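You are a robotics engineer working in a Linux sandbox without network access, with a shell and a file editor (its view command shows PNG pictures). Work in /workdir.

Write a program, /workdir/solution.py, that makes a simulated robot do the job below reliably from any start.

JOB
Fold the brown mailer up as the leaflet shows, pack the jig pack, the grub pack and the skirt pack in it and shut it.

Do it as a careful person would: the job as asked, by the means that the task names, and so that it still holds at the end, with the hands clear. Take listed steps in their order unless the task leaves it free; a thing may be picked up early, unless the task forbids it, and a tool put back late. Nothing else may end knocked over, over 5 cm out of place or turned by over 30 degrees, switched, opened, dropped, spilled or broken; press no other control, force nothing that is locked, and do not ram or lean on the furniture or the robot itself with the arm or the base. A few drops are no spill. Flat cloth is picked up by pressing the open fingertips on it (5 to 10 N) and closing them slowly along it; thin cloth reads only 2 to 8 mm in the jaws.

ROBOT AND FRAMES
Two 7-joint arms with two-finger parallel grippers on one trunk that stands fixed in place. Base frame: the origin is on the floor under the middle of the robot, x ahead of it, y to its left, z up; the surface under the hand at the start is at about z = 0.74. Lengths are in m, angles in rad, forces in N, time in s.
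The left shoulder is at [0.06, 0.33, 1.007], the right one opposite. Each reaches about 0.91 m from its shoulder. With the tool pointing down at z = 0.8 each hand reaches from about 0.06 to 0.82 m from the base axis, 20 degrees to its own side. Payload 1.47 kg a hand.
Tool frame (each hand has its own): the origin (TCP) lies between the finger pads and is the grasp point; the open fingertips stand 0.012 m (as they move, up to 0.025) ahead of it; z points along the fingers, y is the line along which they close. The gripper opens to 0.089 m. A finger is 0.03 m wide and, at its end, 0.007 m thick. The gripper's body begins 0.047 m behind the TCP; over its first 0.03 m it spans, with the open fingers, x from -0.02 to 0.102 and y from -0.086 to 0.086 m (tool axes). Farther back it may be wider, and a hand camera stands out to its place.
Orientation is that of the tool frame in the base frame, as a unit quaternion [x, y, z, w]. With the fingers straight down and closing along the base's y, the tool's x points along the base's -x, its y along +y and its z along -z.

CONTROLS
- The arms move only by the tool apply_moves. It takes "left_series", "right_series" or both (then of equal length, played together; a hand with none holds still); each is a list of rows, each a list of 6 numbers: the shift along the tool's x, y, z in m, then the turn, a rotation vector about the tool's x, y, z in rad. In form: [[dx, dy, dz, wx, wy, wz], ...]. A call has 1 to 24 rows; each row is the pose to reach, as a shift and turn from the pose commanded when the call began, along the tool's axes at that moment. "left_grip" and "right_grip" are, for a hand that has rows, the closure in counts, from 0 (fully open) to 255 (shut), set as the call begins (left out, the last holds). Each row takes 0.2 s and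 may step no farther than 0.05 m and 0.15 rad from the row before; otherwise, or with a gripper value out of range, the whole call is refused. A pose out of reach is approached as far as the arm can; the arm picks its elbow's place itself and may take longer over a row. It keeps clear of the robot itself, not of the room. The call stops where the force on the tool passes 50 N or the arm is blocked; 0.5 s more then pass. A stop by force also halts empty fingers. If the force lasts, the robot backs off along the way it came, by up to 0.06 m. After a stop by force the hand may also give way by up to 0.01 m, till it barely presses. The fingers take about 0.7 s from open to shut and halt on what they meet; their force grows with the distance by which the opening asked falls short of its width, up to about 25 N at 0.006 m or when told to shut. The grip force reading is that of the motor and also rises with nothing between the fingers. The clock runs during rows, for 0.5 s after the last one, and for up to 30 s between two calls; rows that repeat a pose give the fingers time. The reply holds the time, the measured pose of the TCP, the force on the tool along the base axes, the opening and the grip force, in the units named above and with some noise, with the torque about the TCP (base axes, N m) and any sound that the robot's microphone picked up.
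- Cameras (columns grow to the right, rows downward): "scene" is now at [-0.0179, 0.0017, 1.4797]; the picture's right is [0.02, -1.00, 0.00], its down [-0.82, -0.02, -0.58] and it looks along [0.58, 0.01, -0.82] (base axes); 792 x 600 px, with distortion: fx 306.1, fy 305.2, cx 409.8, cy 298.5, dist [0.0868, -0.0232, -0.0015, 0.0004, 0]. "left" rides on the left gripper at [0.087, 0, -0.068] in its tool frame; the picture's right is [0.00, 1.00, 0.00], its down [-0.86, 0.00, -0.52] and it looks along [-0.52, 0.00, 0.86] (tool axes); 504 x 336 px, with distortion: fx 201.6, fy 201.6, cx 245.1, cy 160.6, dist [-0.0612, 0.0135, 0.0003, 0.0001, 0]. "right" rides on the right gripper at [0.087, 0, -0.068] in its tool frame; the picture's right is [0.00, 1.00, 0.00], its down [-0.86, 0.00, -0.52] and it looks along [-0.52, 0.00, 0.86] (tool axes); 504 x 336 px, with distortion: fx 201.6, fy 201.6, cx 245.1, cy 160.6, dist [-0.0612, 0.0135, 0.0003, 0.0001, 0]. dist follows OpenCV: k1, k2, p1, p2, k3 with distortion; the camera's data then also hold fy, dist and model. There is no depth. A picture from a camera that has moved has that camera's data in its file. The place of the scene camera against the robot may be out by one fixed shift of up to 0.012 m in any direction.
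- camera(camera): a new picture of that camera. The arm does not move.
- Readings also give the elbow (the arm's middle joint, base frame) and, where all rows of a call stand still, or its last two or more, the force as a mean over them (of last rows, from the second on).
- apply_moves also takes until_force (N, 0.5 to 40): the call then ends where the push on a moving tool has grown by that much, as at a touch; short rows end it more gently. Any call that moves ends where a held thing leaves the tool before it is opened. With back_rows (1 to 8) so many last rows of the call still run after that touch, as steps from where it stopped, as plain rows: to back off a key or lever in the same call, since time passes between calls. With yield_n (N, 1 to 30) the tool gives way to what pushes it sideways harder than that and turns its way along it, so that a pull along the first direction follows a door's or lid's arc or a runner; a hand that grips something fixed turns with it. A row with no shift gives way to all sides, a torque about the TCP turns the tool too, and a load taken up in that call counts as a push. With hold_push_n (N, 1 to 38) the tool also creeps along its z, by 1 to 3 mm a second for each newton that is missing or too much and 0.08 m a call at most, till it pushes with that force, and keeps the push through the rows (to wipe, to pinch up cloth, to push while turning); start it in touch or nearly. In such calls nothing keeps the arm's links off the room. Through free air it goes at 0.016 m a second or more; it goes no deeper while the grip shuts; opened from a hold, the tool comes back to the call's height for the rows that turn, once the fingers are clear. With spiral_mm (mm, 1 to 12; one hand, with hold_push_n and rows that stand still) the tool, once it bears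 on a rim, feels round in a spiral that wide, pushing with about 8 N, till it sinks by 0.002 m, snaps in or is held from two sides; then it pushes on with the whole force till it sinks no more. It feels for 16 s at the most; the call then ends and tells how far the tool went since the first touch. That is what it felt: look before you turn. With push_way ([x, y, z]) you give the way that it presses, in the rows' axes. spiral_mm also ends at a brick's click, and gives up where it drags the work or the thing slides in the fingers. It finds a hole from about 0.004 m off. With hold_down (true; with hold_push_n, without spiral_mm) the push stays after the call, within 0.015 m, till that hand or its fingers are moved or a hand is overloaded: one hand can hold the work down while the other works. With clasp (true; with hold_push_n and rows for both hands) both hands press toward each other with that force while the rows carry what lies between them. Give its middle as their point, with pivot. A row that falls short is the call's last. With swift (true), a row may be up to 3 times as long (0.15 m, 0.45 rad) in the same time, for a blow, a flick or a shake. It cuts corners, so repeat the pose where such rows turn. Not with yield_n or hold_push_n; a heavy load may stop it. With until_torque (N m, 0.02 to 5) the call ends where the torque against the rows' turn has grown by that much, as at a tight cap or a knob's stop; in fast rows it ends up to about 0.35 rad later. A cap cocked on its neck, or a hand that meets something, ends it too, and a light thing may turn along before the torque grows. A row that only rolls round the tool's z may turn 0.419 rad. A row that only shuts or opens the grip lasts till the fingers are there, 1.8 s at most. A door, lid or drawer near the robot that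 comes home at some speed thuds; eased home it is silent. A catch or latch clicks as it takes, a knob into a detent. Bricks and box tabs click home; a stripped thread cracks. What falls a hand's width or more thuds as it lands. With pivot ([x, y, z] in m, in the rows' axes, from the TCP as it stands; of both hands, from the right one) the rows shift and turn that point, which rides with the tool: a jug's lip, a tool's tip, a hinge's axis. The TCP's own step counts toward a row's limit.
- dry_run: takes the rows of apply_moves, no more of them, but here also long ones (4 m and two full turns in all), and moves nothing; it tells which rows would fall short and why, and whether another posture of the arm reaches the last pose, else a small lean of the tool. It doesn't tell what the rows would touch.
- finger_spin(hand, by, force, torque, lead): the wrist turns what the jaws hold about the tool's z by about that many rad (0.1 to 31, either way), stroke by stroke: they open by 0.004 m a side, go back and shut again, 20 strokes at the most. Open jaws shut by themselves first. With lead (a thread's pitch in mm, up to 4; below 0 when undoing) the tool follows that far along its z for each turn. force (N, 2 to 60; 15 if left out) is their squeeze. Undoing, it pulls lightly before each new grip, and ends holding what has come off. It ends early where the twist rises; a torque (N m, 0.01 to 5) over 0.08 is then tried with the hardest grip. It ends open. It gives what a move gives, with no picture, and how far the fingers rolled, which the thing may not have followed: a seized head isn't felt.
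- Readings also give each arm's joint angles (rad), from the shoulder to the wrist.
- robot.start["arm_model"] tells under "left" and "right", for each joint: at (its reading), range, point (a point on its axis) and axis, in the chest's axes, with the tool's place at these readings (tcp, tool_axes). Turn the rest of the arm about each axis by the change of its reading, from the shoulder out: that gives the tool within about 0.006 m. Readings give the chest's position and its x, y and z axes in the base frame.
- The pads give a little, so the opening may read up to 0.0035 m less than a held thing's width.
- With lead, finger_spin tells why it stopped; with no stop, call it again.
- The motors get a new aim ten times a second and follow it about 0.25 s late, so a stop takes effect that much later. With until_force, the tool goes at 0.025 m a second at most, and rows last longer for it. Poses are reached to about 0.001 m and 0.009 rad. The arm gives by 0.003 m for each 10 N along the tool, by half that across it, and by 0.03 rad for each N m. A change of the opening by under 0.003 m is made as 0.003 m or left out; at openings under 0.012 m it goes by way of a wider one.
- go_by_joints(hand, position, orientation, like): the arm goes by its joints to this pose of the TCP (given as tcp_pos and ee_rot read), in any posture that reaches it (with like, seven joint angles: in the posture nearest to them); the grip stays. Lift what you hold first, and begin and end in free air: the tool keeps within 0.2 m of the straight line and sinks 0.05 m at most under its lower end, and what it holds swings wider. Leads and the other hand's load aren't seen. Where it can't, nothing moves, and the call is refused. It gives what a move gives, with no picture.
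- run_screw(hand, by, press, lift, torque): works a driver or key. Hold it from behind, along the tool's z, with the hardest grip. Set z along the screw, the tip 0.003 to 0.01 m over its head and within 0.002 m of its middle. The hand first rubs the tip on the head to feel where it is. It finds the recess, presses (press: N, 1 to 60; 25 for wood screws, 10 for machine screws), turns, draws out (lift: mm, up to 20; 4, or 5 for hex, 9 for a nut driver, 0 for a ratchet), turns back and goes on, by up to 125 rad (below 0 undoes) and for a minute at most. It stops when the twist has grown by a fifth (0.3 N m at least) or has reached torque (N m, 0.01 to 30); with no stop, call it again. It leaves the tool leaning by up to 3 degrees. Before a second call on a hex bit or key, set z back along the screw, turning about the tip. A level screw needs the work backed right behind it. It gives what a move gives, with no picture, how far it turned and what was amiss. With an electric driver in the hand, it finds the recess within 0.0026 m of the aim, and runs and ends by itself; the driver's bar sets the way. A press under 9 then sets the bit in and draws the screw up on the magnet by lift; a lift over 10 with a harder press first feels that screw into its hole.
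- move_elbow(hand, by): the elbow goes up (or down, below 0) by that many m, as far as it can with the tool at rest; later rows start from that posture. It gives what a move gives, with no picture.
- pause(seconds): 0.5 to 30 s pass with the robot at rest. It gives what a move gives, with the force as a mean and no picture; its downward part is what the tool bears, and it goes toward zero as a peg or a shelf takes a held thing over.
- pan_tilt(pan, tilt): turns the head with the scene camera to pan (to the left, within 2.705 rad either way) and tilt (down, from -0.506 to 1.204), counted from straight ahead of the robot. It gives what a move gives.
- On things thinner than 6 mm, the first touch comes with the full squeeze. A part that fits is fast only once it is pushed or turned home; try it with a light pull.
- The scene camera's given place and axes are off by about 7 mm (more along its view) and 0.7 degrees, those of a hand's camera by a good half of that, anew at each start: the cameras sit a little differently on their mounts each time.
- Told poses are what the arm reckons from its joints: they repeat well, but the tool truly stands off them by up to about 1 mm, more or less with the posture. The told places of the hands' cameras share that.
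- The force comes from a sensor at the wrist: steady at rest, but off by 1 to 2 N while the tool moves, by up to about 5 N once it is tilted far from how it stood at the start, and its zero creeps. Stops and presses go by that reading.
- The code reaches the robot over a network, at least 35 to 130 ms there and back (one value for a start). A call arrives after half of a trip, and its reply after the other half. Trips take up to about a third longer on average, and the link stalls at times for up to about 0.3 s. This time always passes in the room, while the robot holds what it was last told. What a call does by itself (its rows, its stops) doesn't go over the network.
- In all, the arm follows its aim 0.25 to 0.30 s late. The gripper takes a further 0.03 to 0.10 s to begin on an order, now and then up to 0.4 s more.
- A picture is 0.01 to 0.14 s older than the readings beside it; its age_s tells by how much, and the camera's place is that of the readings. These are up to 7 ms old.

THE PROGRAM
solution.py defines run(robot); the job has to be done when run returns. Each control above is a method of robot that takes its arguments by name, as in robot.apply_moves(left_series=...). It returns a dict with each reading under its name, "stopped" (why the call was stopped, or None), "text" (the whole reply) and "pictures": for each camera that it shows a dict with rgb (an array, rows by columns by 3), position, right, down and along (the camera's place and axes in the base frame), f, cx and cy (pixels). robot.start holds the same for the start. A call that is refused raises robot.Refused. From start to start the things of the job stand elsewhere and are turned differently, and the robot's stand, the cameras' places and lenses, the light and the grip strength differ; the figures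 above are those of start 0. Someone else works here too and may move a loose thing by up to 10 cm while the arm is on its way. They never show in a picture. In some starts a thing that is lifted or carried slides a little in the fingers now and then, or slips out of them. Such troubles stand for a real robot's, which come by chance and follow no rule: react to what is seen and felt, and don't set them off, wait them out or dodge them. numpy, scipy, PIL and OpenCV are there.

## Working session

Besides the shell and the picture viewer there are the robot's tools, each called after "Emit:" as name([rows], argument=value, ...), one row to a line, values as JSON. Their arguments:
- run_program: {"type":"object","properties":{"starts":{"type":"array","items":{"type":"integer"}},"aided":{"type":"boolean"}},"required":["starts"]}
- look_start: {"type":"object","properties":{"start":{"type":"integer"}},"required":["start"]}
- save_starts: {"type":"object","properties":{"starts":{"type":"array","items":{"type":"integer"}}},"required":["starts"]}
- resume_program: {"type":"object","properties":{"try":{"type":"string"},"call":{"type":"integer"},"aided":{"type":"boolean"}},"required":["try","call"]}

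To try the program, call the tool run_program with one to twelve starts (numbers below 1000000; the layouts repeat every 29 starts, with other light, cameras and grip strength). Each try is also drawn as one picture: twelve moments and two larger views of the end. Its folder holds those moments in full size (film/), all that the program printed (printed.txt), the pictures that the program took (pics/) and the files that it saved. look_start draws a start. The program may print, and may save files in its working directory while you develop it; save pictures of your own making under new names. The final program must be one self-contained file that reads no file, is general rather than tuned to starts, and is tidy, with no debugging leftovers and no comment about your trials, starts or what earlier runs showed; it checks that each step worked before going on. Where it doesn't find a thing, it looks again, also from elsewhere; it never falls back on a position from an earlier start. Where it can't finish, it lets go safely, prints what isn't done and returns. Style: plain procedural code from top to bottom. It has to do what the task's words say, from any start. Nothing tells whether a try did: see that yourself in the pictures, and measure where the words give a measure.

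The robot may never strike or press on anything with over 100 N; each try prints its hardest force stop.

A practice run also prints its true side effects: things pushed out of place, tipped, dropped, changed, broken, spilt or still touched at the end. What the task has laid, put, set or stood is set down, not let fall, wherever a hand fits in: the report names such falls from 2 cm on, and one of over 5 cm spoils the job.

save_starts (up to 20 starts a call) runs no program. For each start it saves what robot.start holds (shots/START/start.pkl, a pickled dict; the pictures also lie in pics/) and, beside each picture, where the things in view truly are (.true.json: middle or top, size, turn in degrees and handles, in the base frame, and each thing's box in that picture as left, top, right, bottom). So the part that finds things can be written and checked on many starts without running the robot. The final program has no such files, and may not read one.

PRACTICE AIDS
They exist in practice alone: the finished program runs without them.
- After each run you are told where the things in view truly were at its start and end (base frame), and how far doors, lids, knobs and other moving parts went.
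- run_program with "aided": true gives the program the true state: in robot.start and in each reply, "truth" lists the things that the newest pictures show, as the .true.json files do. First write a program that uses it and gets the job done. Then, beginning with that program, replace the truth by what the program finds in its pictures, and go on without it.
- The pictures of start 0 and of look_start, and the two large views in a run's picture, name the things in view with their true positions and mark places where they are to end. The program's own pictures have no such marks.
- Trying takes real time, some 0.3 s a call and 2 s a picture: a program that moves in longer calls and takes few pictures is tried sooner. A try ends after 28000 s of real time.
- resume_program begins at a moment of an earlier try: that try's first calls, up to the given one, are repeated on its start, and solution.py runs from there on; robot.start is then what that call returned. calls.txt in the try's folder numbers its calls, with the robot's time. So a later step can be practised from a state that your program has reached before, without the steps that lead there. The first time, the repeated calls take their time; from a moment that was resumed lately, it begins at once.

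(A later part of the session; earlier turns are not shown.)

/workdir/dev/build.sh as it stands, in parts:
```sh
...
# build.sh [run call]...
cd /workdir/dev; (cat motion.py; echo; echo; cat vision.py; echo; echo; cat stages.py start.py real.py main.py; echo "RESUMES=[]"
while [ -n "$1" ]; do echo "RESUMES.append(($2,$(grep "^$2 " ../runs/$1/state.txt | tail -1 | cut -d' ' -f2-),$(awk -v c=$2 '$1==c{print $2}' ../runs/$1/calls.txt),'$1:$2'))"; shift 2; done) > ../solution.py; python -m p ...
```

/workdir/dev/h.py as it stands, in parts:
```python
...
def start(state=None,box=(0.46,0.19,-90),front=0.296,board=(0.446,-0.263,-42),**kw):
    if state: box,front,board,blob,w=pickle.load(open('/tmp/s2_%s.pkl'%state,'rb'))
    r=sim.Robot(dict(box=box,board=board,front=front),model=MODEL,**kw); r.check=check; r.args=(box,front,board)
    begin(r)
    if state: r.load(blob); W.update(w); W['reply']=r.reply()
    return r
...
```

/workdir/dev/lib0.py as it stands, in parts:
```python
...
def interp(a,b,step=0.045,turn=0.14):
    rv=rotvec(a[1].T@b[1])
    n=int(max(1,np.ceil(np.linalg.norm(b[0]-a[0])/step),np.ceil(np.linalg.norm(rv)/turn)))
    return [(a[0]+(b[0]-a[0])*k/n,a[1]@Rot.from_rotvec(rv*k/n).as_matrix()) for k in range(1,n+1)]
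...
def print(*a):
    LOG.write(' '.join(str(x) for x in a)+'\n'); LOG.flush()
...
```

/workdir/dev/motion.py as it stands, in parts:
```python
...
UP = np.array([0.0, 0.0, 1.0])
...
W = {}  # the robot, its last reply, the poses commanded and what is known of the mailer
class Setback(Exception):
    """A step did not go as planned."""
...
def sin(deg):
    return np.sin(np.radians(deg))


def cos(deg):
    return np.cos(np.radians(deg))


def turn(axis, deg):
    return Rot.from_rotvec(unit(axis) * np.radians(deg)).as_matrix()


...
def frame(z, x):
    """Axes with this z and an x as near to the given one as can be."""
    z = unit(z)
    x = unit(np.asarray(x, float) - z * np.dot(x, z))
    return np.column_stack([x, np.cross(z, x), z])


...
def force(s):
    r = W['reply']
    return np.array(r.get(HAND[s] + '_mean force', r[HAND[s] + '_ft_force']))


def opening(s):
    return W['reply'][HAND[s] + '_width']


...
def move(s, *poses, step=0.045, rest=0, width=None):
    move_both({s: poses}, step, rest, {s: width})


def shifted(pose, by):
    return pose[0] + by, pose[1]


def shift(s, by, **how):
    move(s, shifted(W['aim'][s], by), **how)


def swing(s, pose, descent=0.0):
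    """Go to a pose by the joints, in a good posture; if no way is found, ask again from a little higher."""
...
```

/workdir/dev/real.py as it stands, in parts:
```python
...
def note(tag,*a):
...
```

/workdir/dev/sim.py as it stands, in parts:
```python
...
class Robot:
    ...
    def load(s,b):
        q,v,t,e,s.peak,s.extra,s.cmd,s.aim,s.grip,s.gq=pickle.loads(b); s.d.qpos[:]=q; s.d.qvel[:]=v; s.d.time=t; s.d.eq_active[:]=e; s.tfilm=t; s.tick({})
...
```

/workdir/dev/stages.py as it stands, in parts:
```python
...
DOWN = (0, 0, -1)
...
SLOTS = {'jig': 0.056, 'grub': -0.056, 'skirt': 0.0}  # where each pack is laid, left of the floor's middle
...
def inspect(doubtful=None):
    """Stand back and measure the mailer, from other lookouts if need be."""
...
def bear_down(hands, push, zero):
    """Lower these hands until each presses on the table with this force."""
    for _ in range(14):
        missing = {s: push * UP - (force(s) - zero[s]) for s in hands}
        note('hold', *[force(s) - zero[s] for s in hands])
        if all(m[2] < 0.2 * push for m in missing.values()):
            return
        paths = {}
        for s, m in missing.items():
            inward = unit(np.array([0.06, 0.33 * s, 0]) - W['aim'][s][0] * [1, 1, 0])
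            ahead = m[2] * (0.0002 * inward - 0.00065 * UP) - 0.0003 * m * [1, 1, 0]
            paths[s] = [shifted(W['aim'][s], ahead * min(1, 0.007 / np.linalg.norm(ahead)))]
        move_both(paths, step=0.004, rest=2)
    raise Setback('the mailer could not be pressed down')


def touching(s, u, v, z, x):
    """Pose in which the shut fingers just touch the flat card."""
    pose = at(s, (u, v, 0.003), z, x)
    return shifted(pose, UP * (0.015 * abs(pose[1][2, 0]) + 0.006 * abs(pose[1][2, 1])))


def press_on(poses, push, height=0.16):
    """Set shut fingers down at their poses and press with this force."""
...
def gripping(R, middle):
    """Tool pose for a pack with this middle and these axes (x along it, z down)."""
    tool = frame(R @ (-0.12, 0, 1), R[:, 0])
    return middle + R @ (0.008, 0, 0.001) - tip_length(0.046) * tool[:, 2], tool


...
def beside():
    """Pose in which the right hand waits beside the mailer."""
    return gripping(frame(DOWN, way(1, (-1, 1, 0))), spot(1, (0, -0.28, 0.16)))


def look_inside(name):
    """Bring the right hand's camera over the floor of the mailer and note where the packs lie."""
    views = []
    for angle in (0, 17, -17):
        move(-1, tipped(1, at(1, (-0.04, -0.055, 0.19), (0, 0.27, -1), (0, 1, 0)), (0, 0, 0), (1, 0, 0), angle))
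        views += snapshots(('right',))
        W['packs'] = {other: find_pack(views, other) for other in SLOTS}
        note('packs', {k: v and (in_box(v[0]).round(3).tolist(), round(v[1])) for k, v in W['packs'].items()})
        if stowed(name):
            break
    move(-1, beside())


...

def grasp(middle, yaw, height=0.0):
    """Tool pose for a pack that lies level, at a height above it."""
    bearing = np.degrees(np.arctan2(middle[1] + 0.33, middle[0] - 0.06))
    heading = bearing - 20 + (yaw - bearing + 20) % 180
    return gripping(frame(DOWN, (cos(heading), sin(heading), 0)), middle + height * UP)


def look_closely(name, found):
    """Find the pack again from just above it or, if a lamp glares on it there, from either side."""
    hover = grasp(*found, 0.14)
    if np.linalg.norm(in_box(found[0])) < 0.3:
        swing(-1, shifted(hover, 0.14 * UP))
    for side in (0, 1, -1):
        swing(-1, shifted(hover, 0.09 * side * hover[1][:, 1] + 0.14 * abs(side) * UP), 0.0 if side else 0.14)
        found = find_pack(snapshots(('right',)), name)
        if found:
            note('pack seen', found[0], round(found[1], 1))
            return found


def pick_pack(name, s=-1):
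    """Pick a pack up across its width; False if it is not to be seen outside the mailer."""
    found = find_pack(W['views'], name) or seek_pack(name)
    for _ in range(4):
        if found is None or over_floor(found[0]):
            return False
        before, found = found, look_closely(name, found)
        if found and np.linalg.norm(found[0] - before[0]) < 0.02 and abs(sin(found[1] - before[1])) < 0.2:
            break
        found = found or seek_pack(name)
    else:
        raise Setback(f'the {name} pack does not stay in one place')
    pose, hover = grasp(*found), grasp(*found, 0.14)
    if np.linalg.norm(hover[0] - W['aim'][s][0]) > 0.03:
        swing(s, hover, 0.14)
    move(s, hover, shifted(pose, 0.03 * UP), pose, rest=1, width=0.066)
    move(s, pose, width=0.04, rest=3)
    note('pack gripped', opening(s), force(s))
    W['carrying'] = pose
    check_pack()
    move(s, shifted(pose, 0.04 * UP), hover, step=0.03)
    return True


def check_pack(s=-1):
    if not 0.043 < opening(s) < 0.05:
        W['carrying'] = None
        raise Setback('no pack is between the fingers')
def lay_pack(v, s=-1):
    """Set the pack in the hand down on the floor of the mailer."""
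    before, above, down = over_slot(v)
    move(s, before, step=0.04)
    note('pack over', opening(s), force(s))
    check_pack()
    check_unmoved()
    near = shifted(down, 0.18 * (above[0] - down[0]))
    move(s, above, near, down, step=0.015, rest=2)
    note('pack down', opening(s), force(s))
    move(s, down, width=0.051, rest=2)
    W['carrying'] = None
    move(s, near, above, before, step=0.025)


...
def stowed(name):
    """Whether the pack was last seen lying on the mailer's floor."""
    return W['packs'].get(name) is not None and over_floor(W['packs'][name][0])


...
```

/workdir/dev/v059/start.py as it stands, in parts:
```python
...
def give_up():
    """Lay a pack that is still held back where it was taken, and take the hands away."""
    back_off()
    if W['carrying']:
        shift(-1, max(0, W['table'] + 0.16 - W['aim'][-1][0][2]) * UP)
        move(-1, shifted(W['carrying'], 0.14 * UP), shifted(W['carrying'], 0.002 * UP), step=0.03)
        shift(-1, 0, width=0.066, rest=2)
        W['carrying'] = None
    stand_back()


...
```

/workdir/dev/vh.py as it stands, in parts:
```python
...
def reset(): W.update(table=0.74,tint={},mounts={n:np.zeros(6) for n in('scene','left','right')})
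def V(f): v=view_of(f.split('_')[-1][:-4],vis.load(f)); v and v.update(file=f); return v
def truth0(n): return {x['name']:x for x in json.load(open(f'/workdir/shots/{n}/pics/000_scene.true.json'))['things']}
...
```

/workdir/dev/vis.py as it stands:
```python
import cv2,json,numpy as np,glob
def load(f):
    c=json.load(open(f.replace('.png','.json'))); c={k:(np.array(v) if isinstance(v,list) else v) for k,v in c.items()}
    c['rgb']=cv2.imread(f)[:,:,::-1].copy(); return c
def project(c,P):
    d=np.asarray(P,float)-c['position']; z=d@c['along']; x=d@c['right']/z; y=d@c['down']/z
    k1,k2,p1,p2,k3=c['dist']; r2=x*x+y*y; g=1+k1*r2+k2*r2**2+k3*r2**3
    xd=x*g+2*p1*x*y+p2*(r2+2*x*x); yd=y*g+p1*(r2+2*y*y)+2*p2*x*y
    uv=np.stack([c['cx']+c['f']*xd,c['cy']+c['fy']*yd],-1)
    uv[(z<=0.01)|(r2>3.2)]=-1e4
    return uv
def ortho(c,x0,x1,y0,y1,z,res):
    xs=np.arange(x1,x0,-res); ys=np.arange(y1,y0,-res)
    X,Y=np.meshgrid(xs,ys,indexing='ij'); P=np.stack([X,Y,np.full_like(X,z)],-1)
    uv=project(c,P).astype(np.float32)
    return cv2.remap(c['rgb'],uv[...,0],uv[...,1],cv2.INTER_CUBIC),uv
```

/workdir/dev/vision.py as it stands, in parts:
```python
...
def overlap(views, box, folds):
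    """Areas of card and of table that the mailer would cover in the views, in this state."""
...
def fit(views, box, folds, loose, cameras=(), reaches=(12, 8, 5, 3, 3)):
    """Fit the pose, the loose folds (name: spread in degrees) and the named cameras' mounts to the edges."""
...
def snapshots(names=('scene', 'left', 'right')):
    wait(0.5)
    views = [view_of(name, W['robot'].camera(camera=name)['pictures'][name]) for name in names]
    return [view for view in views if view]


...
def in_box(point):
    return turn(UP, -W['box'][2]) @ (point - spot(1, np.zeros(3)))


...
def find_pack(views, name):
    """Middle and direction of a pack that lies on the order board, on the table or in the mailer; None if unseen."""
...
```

```bash
cd /workdir/dev; cat > /tmp/v2.py <<'E'
exec(open('/workdir/dev/vh.py').read())
from multiprocessing import Pool
cv2.setNumThreads(1)
def one(n):
    reset(); T=truth0(n)
    for c in('left','right'):
        for x in json.load(open(f'/workdir/shots/{n}/pics/000_{c}.true.json'))['things']: T.setdefault(x['name'],x)
    vs=[V(f'/workdir/shots/{n}/pics/000_{c}.png') for c in('scene','left','right')]
    out=f'{n} ({n%29}) '
    if None in vs: out+='NOVIEW %s '%[v is None for v in vs]
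    vs=[v for v in vs if v]
    b=T['brown mailer']; box=np.array([*b['centre'][:2],b['yaw']+90])
    W['box'],_,miss=fit(vs,box,{},{},tuple(W['mounts']),(14,12,8,5,3,3,3)); W['folds']={}
    out+='tint '+' '.join('%.2f/%.2f'%(t[0],t[2]) for t in W['tint'].values())+' lev '+' '.join('%3.0f'%np.median(v['smooth'][...,1][v['table']]) for v in vs)
    out+=' card r/g '+' '.join('%.2f'%np.median((v['smooth'][...,0]/v['smooth'][...,1])[v['card']]) for v in vs)
    out+=' n %d med %.2f t/c %s'%(len(miss),np.median(abs(miss)),' '.join('%.3f'%(lambda a:a[1]/max(a[0],1e-9))(overlap([v],W['box'],{})) for v in vs))
    for p in('jig','grub','skirt'):
        t=T.get(p+' pack'); 
        if not t: continue
        o=''
        for v in vs:
            f=find_pack([v],p)
            o+='-' if f is None else 'o' if np.linalg.norm(f[0]-t['centre'])<0.015 else 'X'
        out+=' '+o
    return out
if __name__=='__main__':
    for l in Pool(6).map(one,range(1000,1060)): print(l)
E
nproc; python /tmp/v2.py
```

```text
2
1000 (14) tint 1.09/0.91 1.04/0.94 1.10/0.91 lev 119 131 107 card r/g 1.16 1.15 1.15 n 686 med 0.21 t/c 0.001 0.001 0.002 ooo ooo ooo
1001 (15) tint 0.96/1.06 0.97/1.05 0.98/1.06 lev  98 105  99 card r/g 1.18 1.17 1.17 n 620 med 0.19 t/c 0.001 0.002 0.002 ooo ooo o-o
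1002 (16) tint 1.08/0.90 1.06/0.91 1.08/0.90 lev 108 122 103 card r/g 1.17 1.15 1.15 n 564 med 0.19 t/c 0.002 0.002 0.003 ooo ooo ooo
1003 (17) tint 1.08/0.92 1.10/0.90 1.09/0.91 lev 127 129 121 card r/g 1.15 1.15 1.14 n 589 med 0.20 t/c 0.001 0.002 0.003 ooo ooo ooo
1004 (18) tint 1.02/0.96 1.03/0.95 1.02/0.94 lev 108 111 110 card r/g 1.17 1.16 1.16 n 619 med 0.22 t/c 0.001 0.002 0.000 o-o ooo ooo
1005 (19) tint 1.00/1.04 1.01/0.98 0.99/1.01 lev 102  97 104 card r/g 1.18 1.17 1.16 n 663 med 0.18 t/c 0.001 0.002 0.000 ooo ooo ooo
1006 (20) tint 1.03/0.96 0.98/0.97 1.05/0.96 lev 120 124 114 card r/g 1.17 1.16 1.15 n 529 med 0.19 t/c 0.001 0.000 0.000 o-o o-o o-o
1007 (21) tint 1.07/0.99 0.98/1.05 0.98/1.03 lev 107 106  97 card r/g 1.17 1.17 1.17 n 590 med 0.20 t/c 0.001 0.002 0.001 ooo ooo ooo
1008 (22) tint 0.99/1.06 1.09/1.00 1.01/1.02 lev 102 120 107 card r/g 1.17 1.15 1.15 n 566 med 0.21 t/c 0.002 0.002 0.000 ooo ooo ooo
1009 (23) tint 1.04/1.00 1.06/0.99 0.98/1.05 lev 118 119 112 card r/g 1.16 1.15 1.16 n 623 med 0.18 t/c 0.001 0.002 0.003 ooo ooo ooo
1010 (24) tint 1.03/0.97 1.05/0.95 1.01/0.97 lev 111 114 120 card r/g 1.20 1.16 1.15 n 618 med 0.18 t/c 0.001 0.002 0.002 ooo ooo -oo
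1011 (25) tint 1.08/0.93 1.06/0.96 1.10/0.94 lev 115 129  99 card r/g 1.16 1.15 1.15 n 585 med 0.19 t/c 0.001 0.002 0.000 o-o ooo ooo
1012 (26) tint 1.01/1.01 0.99/1.01 1.01/1.00 lev 138 122 118 card r/g 1.15 1.16 1.16 n 650 med 0.21 t/c 0.002 0.002 0.002 o-o o-o ooo
1013 (27) tint 1.02/1.01 1.03/1.01 0.97/1.05 lev 119 150 153 card r/g 1.17 1.15 1.15 n 647 med 0.22 t/c 0.001 0.002 0.001 o-o o-o o-o
1014 (28) tint 1.05/0.95 1.04/0.92 1.08/0.93 lev 112 127 109 card r/g 1.17 1.15 1.15 n 649 med 0.18 t/c 0.001 0.002 0.000 o-- ooo ooo
1015 (0) tint 0.94/1.03 1.01/0.98 1.01/0.99 lev 136 151 156 card r/g 1.16 1.15 1.14 n 569 med 0.21 t/c 0.002 0.002 0.000 o-- ooo ooo
1016 (1) tint 1.04/0.92 1.09/0.92 1.11/0.89 lev 102 100  96 card r/g 1.17 1.16 1.15 n 652 med 0.18 t/c 0.001 0.002 0.002 o-o o-o ooo
1017 (2) tint 0.93/1.11 1.02/1.07 1.04/1.03 lev 107 101 105 card r/g 1.19 1.17 1.16 n 596 med 0.17 t/c 0.002 0.002 0.003 ooo ooo o-o
1018 (3) tint 1.02/0.96 1.07/0.92 1.05/0.97 lev 127 126 137 card r/g 1.16 1.15 1.15 n 652 med 0.17 t/c 0.002 0.002 0.003 o-o ooo ooo
1019 (4) tint 1.03/0.99 1.02/1.02 1.04/0.97 lev 109 103  94 card r/g 1.17 1.16 1.16 n 615 med 0.18 t/c 0.001 0.002 0.000 ooo ooo o-o
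1020 (5) tint 1.06/0.93 1.05/0.92 1.06/0.92 lev 100 115 113 card r/g 1.18 1.16 1.15 n 640 med 0.17 t/c 0.001 0.000 0.003 ooo ooo ooo
1021 (6) tint 1.04/0.99 1.01/0.99 1.10/0.95 lev 140 144 111 card r/g 1.16 1.15 1.15 n 651 med 0.18 t/c 0.001 0.002 0.000 o-o o-o ooo
1022 (7) tint 1.11/0.93 1.04/0.98 1.04/0.98 lev 106 109  95 card r/g 1.17 1.16 1.15 n 567 med 0.18 t/c 0.001 0.002 0.000 o-o ooo ooo
1023 (8) tint 1.09/0.96 1.03/0.98 1.06/0.96 lev 145 129 131 card r/g 1.15 1.15 1.15 n 632 med 0.17 t/c 0.001 0.002 0.002 --o ooo ooo
1024 (9) tint 1.04/0.98 0.99/0.99 1.08/0.94 lev 113 123 125 card r/g 1.16 1.16 1.15 n 555 med 0.19 t/c 0.002 0.002 0.002 ooo ooo ooo
1025 (10) tint 1.08/0.89 1.03/0.91 1.05/0.92 lev 118 134 105 card r/g 1.15 1.15 1.16 n 559 med 0.18 t/c 0.001 0.000 0.000 ooo ooo o--
1026 (11) tint 1.04/0.96 1.04/0.96 1.04/0.95 lev 132 138 130 card r/g 1.15 1.15 1.15 n 622 med 0.18 t/c 0.002 0.002 0.002 o-o ooo ooo
1027 (12) tint 0.94/1.02 0.99/0.99 1.01/0.98 lev 139 155 125 card r/g 1.16 1.15 1.15 n 574 med 0.20 t/c 0.002 0.002 0.000 oo- ooo ooo
1028 (13) tint 1.03/0.97 1.04/0.97 1.02/0.97 lev 112 121  87 card r/g 1.19 1.15 1.16 n 595 med 0.20 t/c 0.002 0.002 0.000 oo- ooo ooo
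1029 (14) tint 1.01/0.98 1.01/0.99 1.02/0.97 lev 109 128 136 card r/g 1.20 1.15 1.15 n 719 med 0.22 t/c 0.001 0.001 0.002 o-o -oo ooo
1030 (15) tint 1.06/0.93 1.04/0.94 1.06/0.94 lev 105 112 111 card r/g 1.17 1.16 1.15 n 585 med 0.18 t/c 0.002 0.002 0.003 ooo ooo ooo
1031 (16) tint 1.05/0.94 1.00/1.00 1.01/0.96 lev 127 135 104 card r/g 1.15 1.15 1.16 n 620 med 0.20 t/c 0.002 0.002 0.004 o-o ooo ooo
1032 (17) tint 1.02/1.00 1.03/0.99 0.98/1.01 lev 142 136 116 card r/g 1.16 1.16 1.17 n 566 med 0.18 t/c 0.002 0.002 0.000 o-o ooo ooo
1033 (18) tint 1.03/0.96 1.03/0.94 1.02/0.95 lev 107 125 110 card r/g 1.17 1.16 1.16 n 600 med 0.18 t/c 0.001 0.002 0.001 o-o o-- oo-
1034 (19) tint 0.99/0.98 1.05/0.96 0.97/0.98 lev 112 121 105 card r/g 1.17 1.15 1.16 n 617 med 0.18 t/c 0.001 0.002 0.001 --o -oo -oo
1035 (20) tint 1.02/0.95 1.02/0.94 1.01/0.95 lev  99 107 113 card r/g 1.18 1.16 1.15 n 545 med 0.19 t/c 0.002 0.002 0.002 o-o ooo ooo
1036 (21) tint 0.99/0.99 1.04/1.00 1.05/0.96 lev 106 110 121 card r/g 1.17 1.16 1.15 n 589 med 0.20 t/c 0.001 0.002 0.000 ooo ooo o-o
1037 (22) tint 1.06/0.95 1.06/0.95 1.07/0.93 lev 129 132 133 card r/g 1.15 1.15 1.14 n 629 med 0.16 t/c 0.001 0.002 0.002 ooo ooo ooo
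1038 (23) tint 1.00/1.01 0.99/1.03 0.95/1.02 lev  99 123  98 card r/g 1.19 1.17 1.17 n 539 med 0.16 t/c 0.001 0.000 0.004 --o --o --o
1039 (24) tint 0.99/0.98 1.01/0.98 0.95/1.01 lev 103 125 126 card r/g 1.18 1.16 1.16 n 575 med 0.19 t/c 0.001 0.002 0.000 ooo ooo ooo
1040 (25) tint 1.07/0.91 1.03/0.93 1.10/0.91 lev 135 148 138 card r/g 1.14 1.14 1.14 n 522 med 0.20 t/c 0.002 0.000 0.000 --o o-- oo-
1041 (26) tint 0.99/0.95 1.05/0.93 1.11/0.91 lev 144 140 130 card r/g 1.15 1.15 1.14 n 539 med 0.20 t/c 0.002 0.002 0.000 o-- o-- ooo
1042 (27) tint 1.06/0.97 1.05/0.99 1.00/0.98 lev 126 125 122 card r/g 1.16 1.15 1.15 n 636 med 0.22 t/c 0.001 0.002 0.001 --o o-o o-o
1043 (28) tint 1.05/0.95 1.03/0.96 1.07/0.92 lev 114 121 111 card r/g 1.16 1.16 1.15 n 560 med 0.20 t/c 0.001 0.002 0.000 o-o o-o o-o
1044 (0) tint 1.04/1.00 1.01/1.05 0.88/1.12 lev  94 116 122 card r/g 1.17 1.16 1.16 n 607 med 0.20 t/c 0.001 0.002 0.001 o-o ooo ooo
1045 (1) tint 1.07/0.98 1.04/0.94 1.08/0.92 lev  97 102  84 card r/g 1.17 1.17 1.16 n 586 med 0.20 t/c 0.001 0.002 0.000 o-- o-- ooo
1046 (2) tint 1.04/0.91 1.18/0.84 1.07/0.91 lev 129 123 113 card r/g 1.16 1.15 1.14 n 550 med 0.19 t/c 0.001 0.002 0.003 ooo ooo o-o
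1047 (3) tint 0.96/1.01 1.03/0.98 1.02/0.98 lev 104 117 106 card r/g 1.19 1.16 1.16 n 625 med 0.18 t/c 0.001 0.002 0.002 -oo ooo ooo
1048 (4) tint 1.02/0.97 0.97/1.02 1.04/0.98 lev 120 140 118 card r/g 1.16 1.15 1.15 n 614 med 0.17 t/c 0.001 0.002 0.000 ooo ooo o-o
1049 (5) tint 1.04/0.95 1.10/0.91 1.07/0.91 lev 120 120 115 card r/g 1.15 1.14 1.15 n 555 med 0.21 t/c 0.002 0.002 0.000 -oo ooo ooo
1050 (6) tint 1.06/0.94 1.01/1.00 1.04/0.97 lev 125 124 109 card r/g 1.16 1.16 1.16 n 626 med 0.22 t/c 0.001 0.002 0.004 o-o --o ooo
1051 (7) tint 1.00/0.97 0.99/0.97 1.02/0.96 lev 103 109  99 card r/g 1.17 1.16 1.16 n 594 med 0.21 t/c 0.001 0.002 0.002 o-o ooo ooo
1052 (8) tint 1.02/1.00 1.08/0.96 1.09/0.95 lev 106 120 110 card r/g 1.17 1.15 1.15 n 545 med 0.20 t/c 0.001 0.002 0.000 -oo -oo -oo
1053 (9) tint 1.00/0.98 1.00/0.96 1.01/0.95 lev 117 107 111 card r/g 1.17 1.16 1.16 n 579 med 0.18 t/c 0.002 0.002 0.002 ooo ooo ooo
1054 (10) tint 1.02/0.98 1.02/1.00 0.99/1.01 lev 108 114 112 card r/g 1.18 1.17 1.16 n 612 med 0.20 t/c 0.001 0.000 0.003 ooo ooo ooo
1055 (11) tint 1.02/0.97 1.01/1.00 1.04/0.96 lev 123 122 105 card r/g 1.16 1.16 1.16 n 659 med 0.18 t/c 0.001 0.002 0.001 ooo oo- ooo
1056 (12) tint 1.11/0.89 1.11/0.88 1.10/0.90 lev 101 106 127 card r/g 1.17 1.15 1.14 n 585 med 0.20 t/c 0.001 0.002 0.000 ooo ooo o-o
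1057 (13) tint 1.05/0.96 1.05/0.96 1.04/0.94 lev 117 128 116 card r/g 1.16 1.15 1.15 n 631 med 0.19 t/c 0.001 0.002 0.002 o-o o-o o-o
1058 (14) tint 1.08/0.92 1.02/0.95 1.12/0.89 lev 126 160 121 card r/g 1.17 1.14 1.14 n 704 med 0.17 t/c 0.001 0.002 0.001 o-o o-o ooo
1059 (15) tint 1.00/1.01 1.00/0.98 1.00/1.02 lev 101 101 113 card r/g 1.17 1.17 1.15 n 600 med 0.18 t/c 0.001 0.002 0.003 ooo ooo ooo
```

```bash
cd /workdir/dev; mkdir -p v060; cp motion.py vision.py stages.py start.py v060/; grep -h " packs {" ../runs/05[89]_*/log.txt | python -c "
import sys,numpy as np
S={'jig':0.056,'grub':-0.056,'skirt':0}; E=[]
for l in sys.stdin:
    d=eval(l[l.index('{'):l.index('}')+1])
    for k,v in d.items():
        if v and abs(v[0][1])<0.1:
            a=np.radians(v[1]); al=np.array([np.cos(a),np.sin(a)])*np.sign(np.cos(a))
            E.append(max(np.linalg.norm(np.array(v[0][:2])+e*0.03*al-(0.008+0.03*e,S[k])) for e in(1,-1)))
print(len(E),np.sort(E)[::-1][:12].round(4),np.median(E))"
python - <<'E'
def sub(f,a,b,n=1):
    t=open(f).read(); assert t.count(a)==n,(f,a,t.count(a)); open(f,'w').write(t.replace(a,b))
M,V,S,T='motion.py','vision.py','stages.py','start.py'
sub(S,"""    for _ in range(14):
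        missing""","""    for _ in range(24):
        missing""")
sub(S,'''def grasp(middle, yaw, height=0.0):''','''def within_reach(pose):
    """A pose of the right hand, leaned outward about its fingertips as far as the arm's length calls for."""
    tip = pose[0] + 0.023 * pose[1][:, 2]
    out = tip - W['chest'] - W['arms']['right']['point'][0]
    for lean in range(45):
        R = turn(np.cross(out, UP), lean) @ pose[1]
        if np.linalg.norm(out - 0.27 * R[:, 2]) < 0.7:
            break
    return tip - 0.023 * R[:, 2], R


def grasp(middle, yaw, height=0.0):''')
sub(S,"    return gripping(frame(DOWN, (cos(heading), sin(heading), 0)), middle + height * UP)","    return within_reach(gripping(frame(DOWN, (cos(heading), sin(heading), 0)), middle + height * UP))")
sub(S,"        swing(-1, shifted(hover, 0.09 * side * hover[1][:, 1] + 0.14 * abs(side) * UP), 0.0 if side else 0.14)","        swing(-1, within_reach(shifted(hover, 0.09 * side * hover[1][:, 1] + 0.14 * abs(side) * UP)), 0.0 if side else 0.14)")
sub(T,"move(-1, shifted(W['carrying'], 0.14 * UP), shifted(W['carrying'], 0.002 * UP), step=0.03)","move(-1, within_reach(shifted(W['carrying'], 0.14 * UP)), shifted(W['carrying'], 0.002 * UP), step=0.03)")
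sub(S,'''def pick_pack(name, s=-1):''','''def sink(poses, s=-1):
    """Come to the first pose and go on through the others; False as soon as the hand meets something."""
    move(s, poses[0], step=0.03, rest=2)
    zero = force(s)
    for pose in poses[1:]:
        move(s, pose, step=0.012, rest=2)
        note('sink', force(s) - zero)
        if (force(s) - zero)[2] > 6:
            return False
    return True


def drag(start, goal, s=-1):
    """Press the shut fingers on the pack below the first pose, and draw it along to the second."""
    move(s, shifted(start, -0.12 * start[1][:, 2]), width=0)
    press_on({s: start}, 3.0, 0.03)
    note('drag from', force(s))
    move(s, shifted(goal, W['aim'][s][0] - start[0]), step=0.008, rest=1)
    note('drag to', force(s))
    shift(s, -0.02 * goal[1][:, 2], step=0.005)
    shift(s, -0.12 * goal[1][:, 2])


def draw_clear(name, middle, yaw):
    """Draw a pack sideways, away from the nearest other one, to make room for the fingers."""
    views = snapshots(('scene', 'right'))
    others = [found[0] for found in (find_pack(views, other) for other in SLOTS if other != name) if found]
    nearest = min(others + [middle + (0.1, -0.1, 0)], key=lambda other: np.linalg.norm(other - middle))
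    across = np.array([-sin(yaw), cos(yaw), 0])
    drag(grasp(middle, yaw, 0.026), grasp(middle + np.copysign(0.03, across @ (middle - nearest)) * across, yaw, 0.026))


def pick_pack(name, s=-1):''')
sub(S,'''    move(s, hover, shifted(pose, 0.03 * UP), pose, rest=1, width=0.066)
    move(s, pose, width=0.04, rest=3)
    note('pack gripped', opening(s), force(s))
    W['carrying'] = pose
    check_pack()
    move(s, shifted(pose, 0.04 * UP), hover, step=0.03)
    return True


def check_pack(s=-1):
    if not 0.043 < opening(s) < 0.05:
''','''    move(s, hover, width=0.066)
    if sink([shifted(pose, height * UP) for height in (0.035, 0.02, 0.005, 0)]):
        move(s, pose, width=0.04, rest=3)
    note('pack gripped', opening(s), force(s))
    if not has_pack():
        move(s, W['aim'][s], width=0.066, rest=2)
        move(s, shifted(pose, 0.04 * UP), hover, step=0.03)
        draw_clear(name, *found)
        raise Setback(f'the fingers did not get round the {name} pack')
    W['carrying'] = pose
    move(s, shifted(pose, 0.04 * UP), hover, step=0.03)
    return True


def has_pack():
    return 0.043 < opening(-1) < 0.05


def check_pack():
    if not has_pack():
''')
sub(S,'''    near = shifted(down, 0.18 * (above[0] - down[0]))
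    move(s, above, near, down, step=0.015, rest=2)
    note('pack down', opening(s), force(s))
    move(s, down, width=0.051, rest=2)
    W['carrying'] = None
    move(s, near, above, before, step=0.025)
''','''    way_down = [shifted(down, share * (above[0] - down[0])) for share in (0.35, 0.22, 0.1, 0)]
    move(s, above)
    sink(way_down)
    note('pack down', opening(s), force(s))
    move(s, W['aim'][s], width=0.051, rest=2)
    W['carrying'] = None
    move(s, way_down[0], above, before, step=0.025)


def straighten(name):
    """Draw packs that lie askew in the mailer to their places, end by end, so that the flap and the wings find room."""
    def over(u, v):
        z = (np.interp(u, [-0.04, 0.04], [0, 0.35]), np.interp(v, [-0.08, 0.08], [-0.3, 0.3]), -1)
        return shifted(touching(1, u, v, z, (-1, 0, 0)), 0.036 * UP)

    for _ in range(5):
        ends = []
        for other in filter(stowed, SLOTS):
            middle, yaw = in_box(W['packs'][other][0])[:2], (W['packs'][other][1] - W['box'][2] + 90) % 180 - 90
            ends += [(middle + k * np.array([cos(yaw), sin(yaw)]), (0.008 + k, SLOTS[other])) for k in (0.03, -0.03)]
        askew = [end for end in ends if np.linalg.norm(end[0] - end[1]) > 0.011]
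        if not askew:
            return
        now, place = max(askew, key=lambda end: np.linalg.norm(end[0] - end[1]))
        drag(over(*now), over(*place))
        move(-1, beside(), width=0.088)
        inspect()
        swing(-1, beside())
        look_inside(name)
''')
sub(S,'''    look_inside(name)
    if not stowed(name):''','''    look_inside(name)
    straighten(name)
    if not stowed(name):''')
E
python final.py; sed -n 80,246p sim.py | grep -n "def \|slip" | cut -c1-160
```

```text
135 [0.0081 0.0081 0.0076 0.0067 0.0064 0.0064 0.0063 0.0058 0.0057 0.0057
 0.0054 0.0054] 0.0032228425453631497
unused globals {'run'}
1468 lines; longest 140 over 140: []
7:def w2q(w): return np.arccos((w/2+0.026003-0.035)/0.055)-np.arctan2(0.042039,0.035465)
8:def q2w(q): return 2*(0.035+0.055*np.cos(q+np.arctan2(0.042039,0.035465))-0.026003)
12:    def __init__(s,lay,model=None,**kw):
24:    def save(s): return pickle.dumps((s.d.qpos,s.d.qvel,s.d.time,s.d.eq_active,s.peak,s.extra,s.cmd,s.aim,s.grip,s.gq))
25:    def load(s,b):
27:    def setspring(s,h):
29:    def tick(s,tgt):
68:    def touched(s):
70:    def pose(s,h): b=s.d.body(h); return b.xpos.copy(),b.xmat.reshape(3,3).copy()
71:    def truth(s):
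76:    def reply(s,stop=None,mean=None):
83:    def wait(s,t):
85:    def run(s,rows,until=None,limit=50):
104:    def apply_moves(s,left_series=None,right_series=None,left_grip=None,right_grip=None,until_force=None,**kw):
118:    def go_by_joints(s,hand,position,orientation,like=None):
123:    def pause(s,seconds): s.wait(seconds); return s.reply(None,True)
124:    def camera(s,camera):
131:    def render(s,az,el,dist=0.55,W=320,H=240,at=None,fov=0.42,cam=None):
162:    def snap(s,tag=''):
165:    def sheet(s,f,cols=5):
```

```bash
cd /workdir/dev; python - <<'E'
def sub(f,a,b,n=1):
    t=open(f).read(); assert t.count(a)==n,(f,a,t.count(a)); open(f,'w').write(t.replace(a,b))
M,V,S,T='motion.py','vision.py','stages.py','start.py'
t=open(S).read(); a=t.index('def draw_clear'); b=t.index('def pick_pack')
open(S,'w').write(t[:a]+'''def draw_clear(middle, yaw, s=-1):
    """Rise from a pack that could not be gripped, and draw it away from the side where a finger has met something."""
    blocked = np.array(W['reply']['right_ft_torque'])
    move(s, W['aim'][s], width=0.066, rest=2)
    move(s, grasp(middle, yaw, 0.05), step=0.02, rest=2)
    away, across = np.cross(blocked - W['reply']['right_ft_torque'], UP), np.array([-sin(yaw), cos(yaw), 0])
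    note('draw clear', away)
    drag(grasp(middle, yaw, 0.026), grasp(middle + np.copysign(0.03, across @ away) * across, yaw, 0.026))


'''+t[b:])
sub(S,'''        move(s, W['aim'][s], width=0.066, rest=2)
        move(s, shifted(pose, 0.04 * UP), hover, step=0.03)
        draw_clear(name, *found)
''','''        draw_clear(*found)
''')
E
sed -n 150,200p sim.py | cut -c1-260
```

```text
    def truth(s):
        d=s.d; out=[]
        for n,b in (('brown mailer','base'),('jig pack',)*2,('grub pack',)*2,('skirt pack',)*2,('order board',)*2):
            R=d.body(b).xmat.reshape(3,3); out.append(dict(name=n,centre=[round(float(x),4) for x in d.body(b).xpos],yaw=round(float(np.degrees(np.arctan2(R[1,0],R[0,0])))-90*(b=='base'),1),tilt=round(float(np.degrees(np.arccos(min(1,R[2,2])))),1)))
        return out+[dict(name='brown mailer '+n,now=round(float(np.degrees(d.qpos[a])),1)) for n,a in zip(s.names,s.qa)]
    def reply(s,stop=None,mean=None):
        r=dict(heard=s.__dict__.pop('heard',''),stopped=stop,text='',time_s=round(s.d.time,1),truth=s.truth(),pictures={})
        for h in s.cmd:
            p,R=s.pose(h); r[h+'_tcp_pos']=p; r[h+'_ee_rot']=Rot.from_matrix(R).as_quat(); r[h+'_ft_force']=s.F[h][:3].round(2); r[h+'_ft_torque']=s.F[h][3:].round(3)
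            r[h+'_width']=round(max(0,q2w(s.d.joint(h+'1d').qpos[0])),4); r[h+'_grasp_force']=0; r[h+'_joint angles']=[0]*7
            if mean: r[h+'_mean force']=s.F[h][:3].round(2)
        return r
    def wait(s,t):
        for i in range(int(t/0.02)): s.tick({})
    def run(s,rows,until=None,limit=50):
        F0={h:s.F[h][:3].copy() for h in s.cmd}; prev={h:(s.cmd[h][0],Rot.from_matrix(s.cmd[h][1])) for h in rows}
        for i in range(len(next(iter(rows.values())))):
            L=max(np.linalg.norm(rows[h][i][0]-prev[h][0]) for h in rows)
            n=10 if not until else max(10,int(L/0.025/0.02))
            rv={h:(rows[h][i][1]*prev[h][1].inv()).as_rotvec() for h in rows}
            if s.check:
                for h in rows: s.check(h,rows[h][i][0],rows[h][i][1].as_matrix())
            for k in range(1,n+1):
                t={h:(prev[h][0]+(rows[h][i][0]-prev[h][0])*k/n,Rot.from_rotvec(rv[h]*k/n)*prev[h][1]) for h in rows}; s.tick(t)
                why=None
                for h in s.cmd:
                    if np.linalg.norm(s.F[h][:3])>limit: why='stopped in row %d (%s hand): the force on the tool passed its limit'%(i+1,h)
                    if until and h in rows and np.linalg.norm(s.F[h][:3]-F0[h])>until: why='stopped in row %d (%s hand): until_force'%(i+1,h)
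                if why:
                    for h in s.cmd: s.cmd[h]=s.pose(h)
                    s.wait(0.5); return why
            prev={h:rows[h][i] for h in rows}
        for h in rows: s.cmd[h]=(prev[h][0],prev[h][1].as_matrix())
    def apply_moves(s,left_series=None,right_series=None,left_grip=None,right_grip=None,until_force=None,**kw):
        assert not kw,kw
        rows={}; still=False
        for h,ser,g in(('left',left_series,left_grip),('right',right_series,right_grip)):
            if ser is None: continue
            ser=np.array(ser); assert 1<=len(ser)<=24
            st=np.vstack([np.zeros(6),ser]); R=Rot.from_rotvec(st[:,3:]); dr=(R[:-1].inv()*R[1:]).as_rotvec()
            roll=np.hypot(dr[:,0],dr[:,1])<1e-3
            if np.linalg.norm(np.diff(st[:,:3],axis=0),axis=1).max()>0.05 or (np.linalg.norm(dr,axis=1)>np.where(roll,0.419,0.15)).any(): raise Refused('step too long')
            p,R=s.cmd[h]; rows[h]=[(p+R@r[:3],Rot.from_matrix(R)*Rot.from_rotvec(r[3:])) for r in ser]
            if g is not None: s.grip[h]=g
            still=len(ser)>1 and np.allclose(ser[-1],ser[-2])
        why=s.run(rows,until_force); s.wait(0.6)
        return s.reply(why,still)
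    def go_by_joints(s,hand,position,orientation,like=None):
        p0,R0=s.cmd[hand][0],Rot.from_matrix(s.cmd[hand][1]); rv=(Rot.from_quat(orientation)*R0.inv()).as_rotvec(); c=s.check; s.check=None
        why=s.run({hand:[(p0+(np.array(position)-p0)*k/10,Rot.from_rotvec(rv*k/10)*R0) for k in range(1,11)]}); s.wait(0.6); s.check=c
        if c: c(hand,s.cmd[hand][0],s.cmd[hand][1],like)
```

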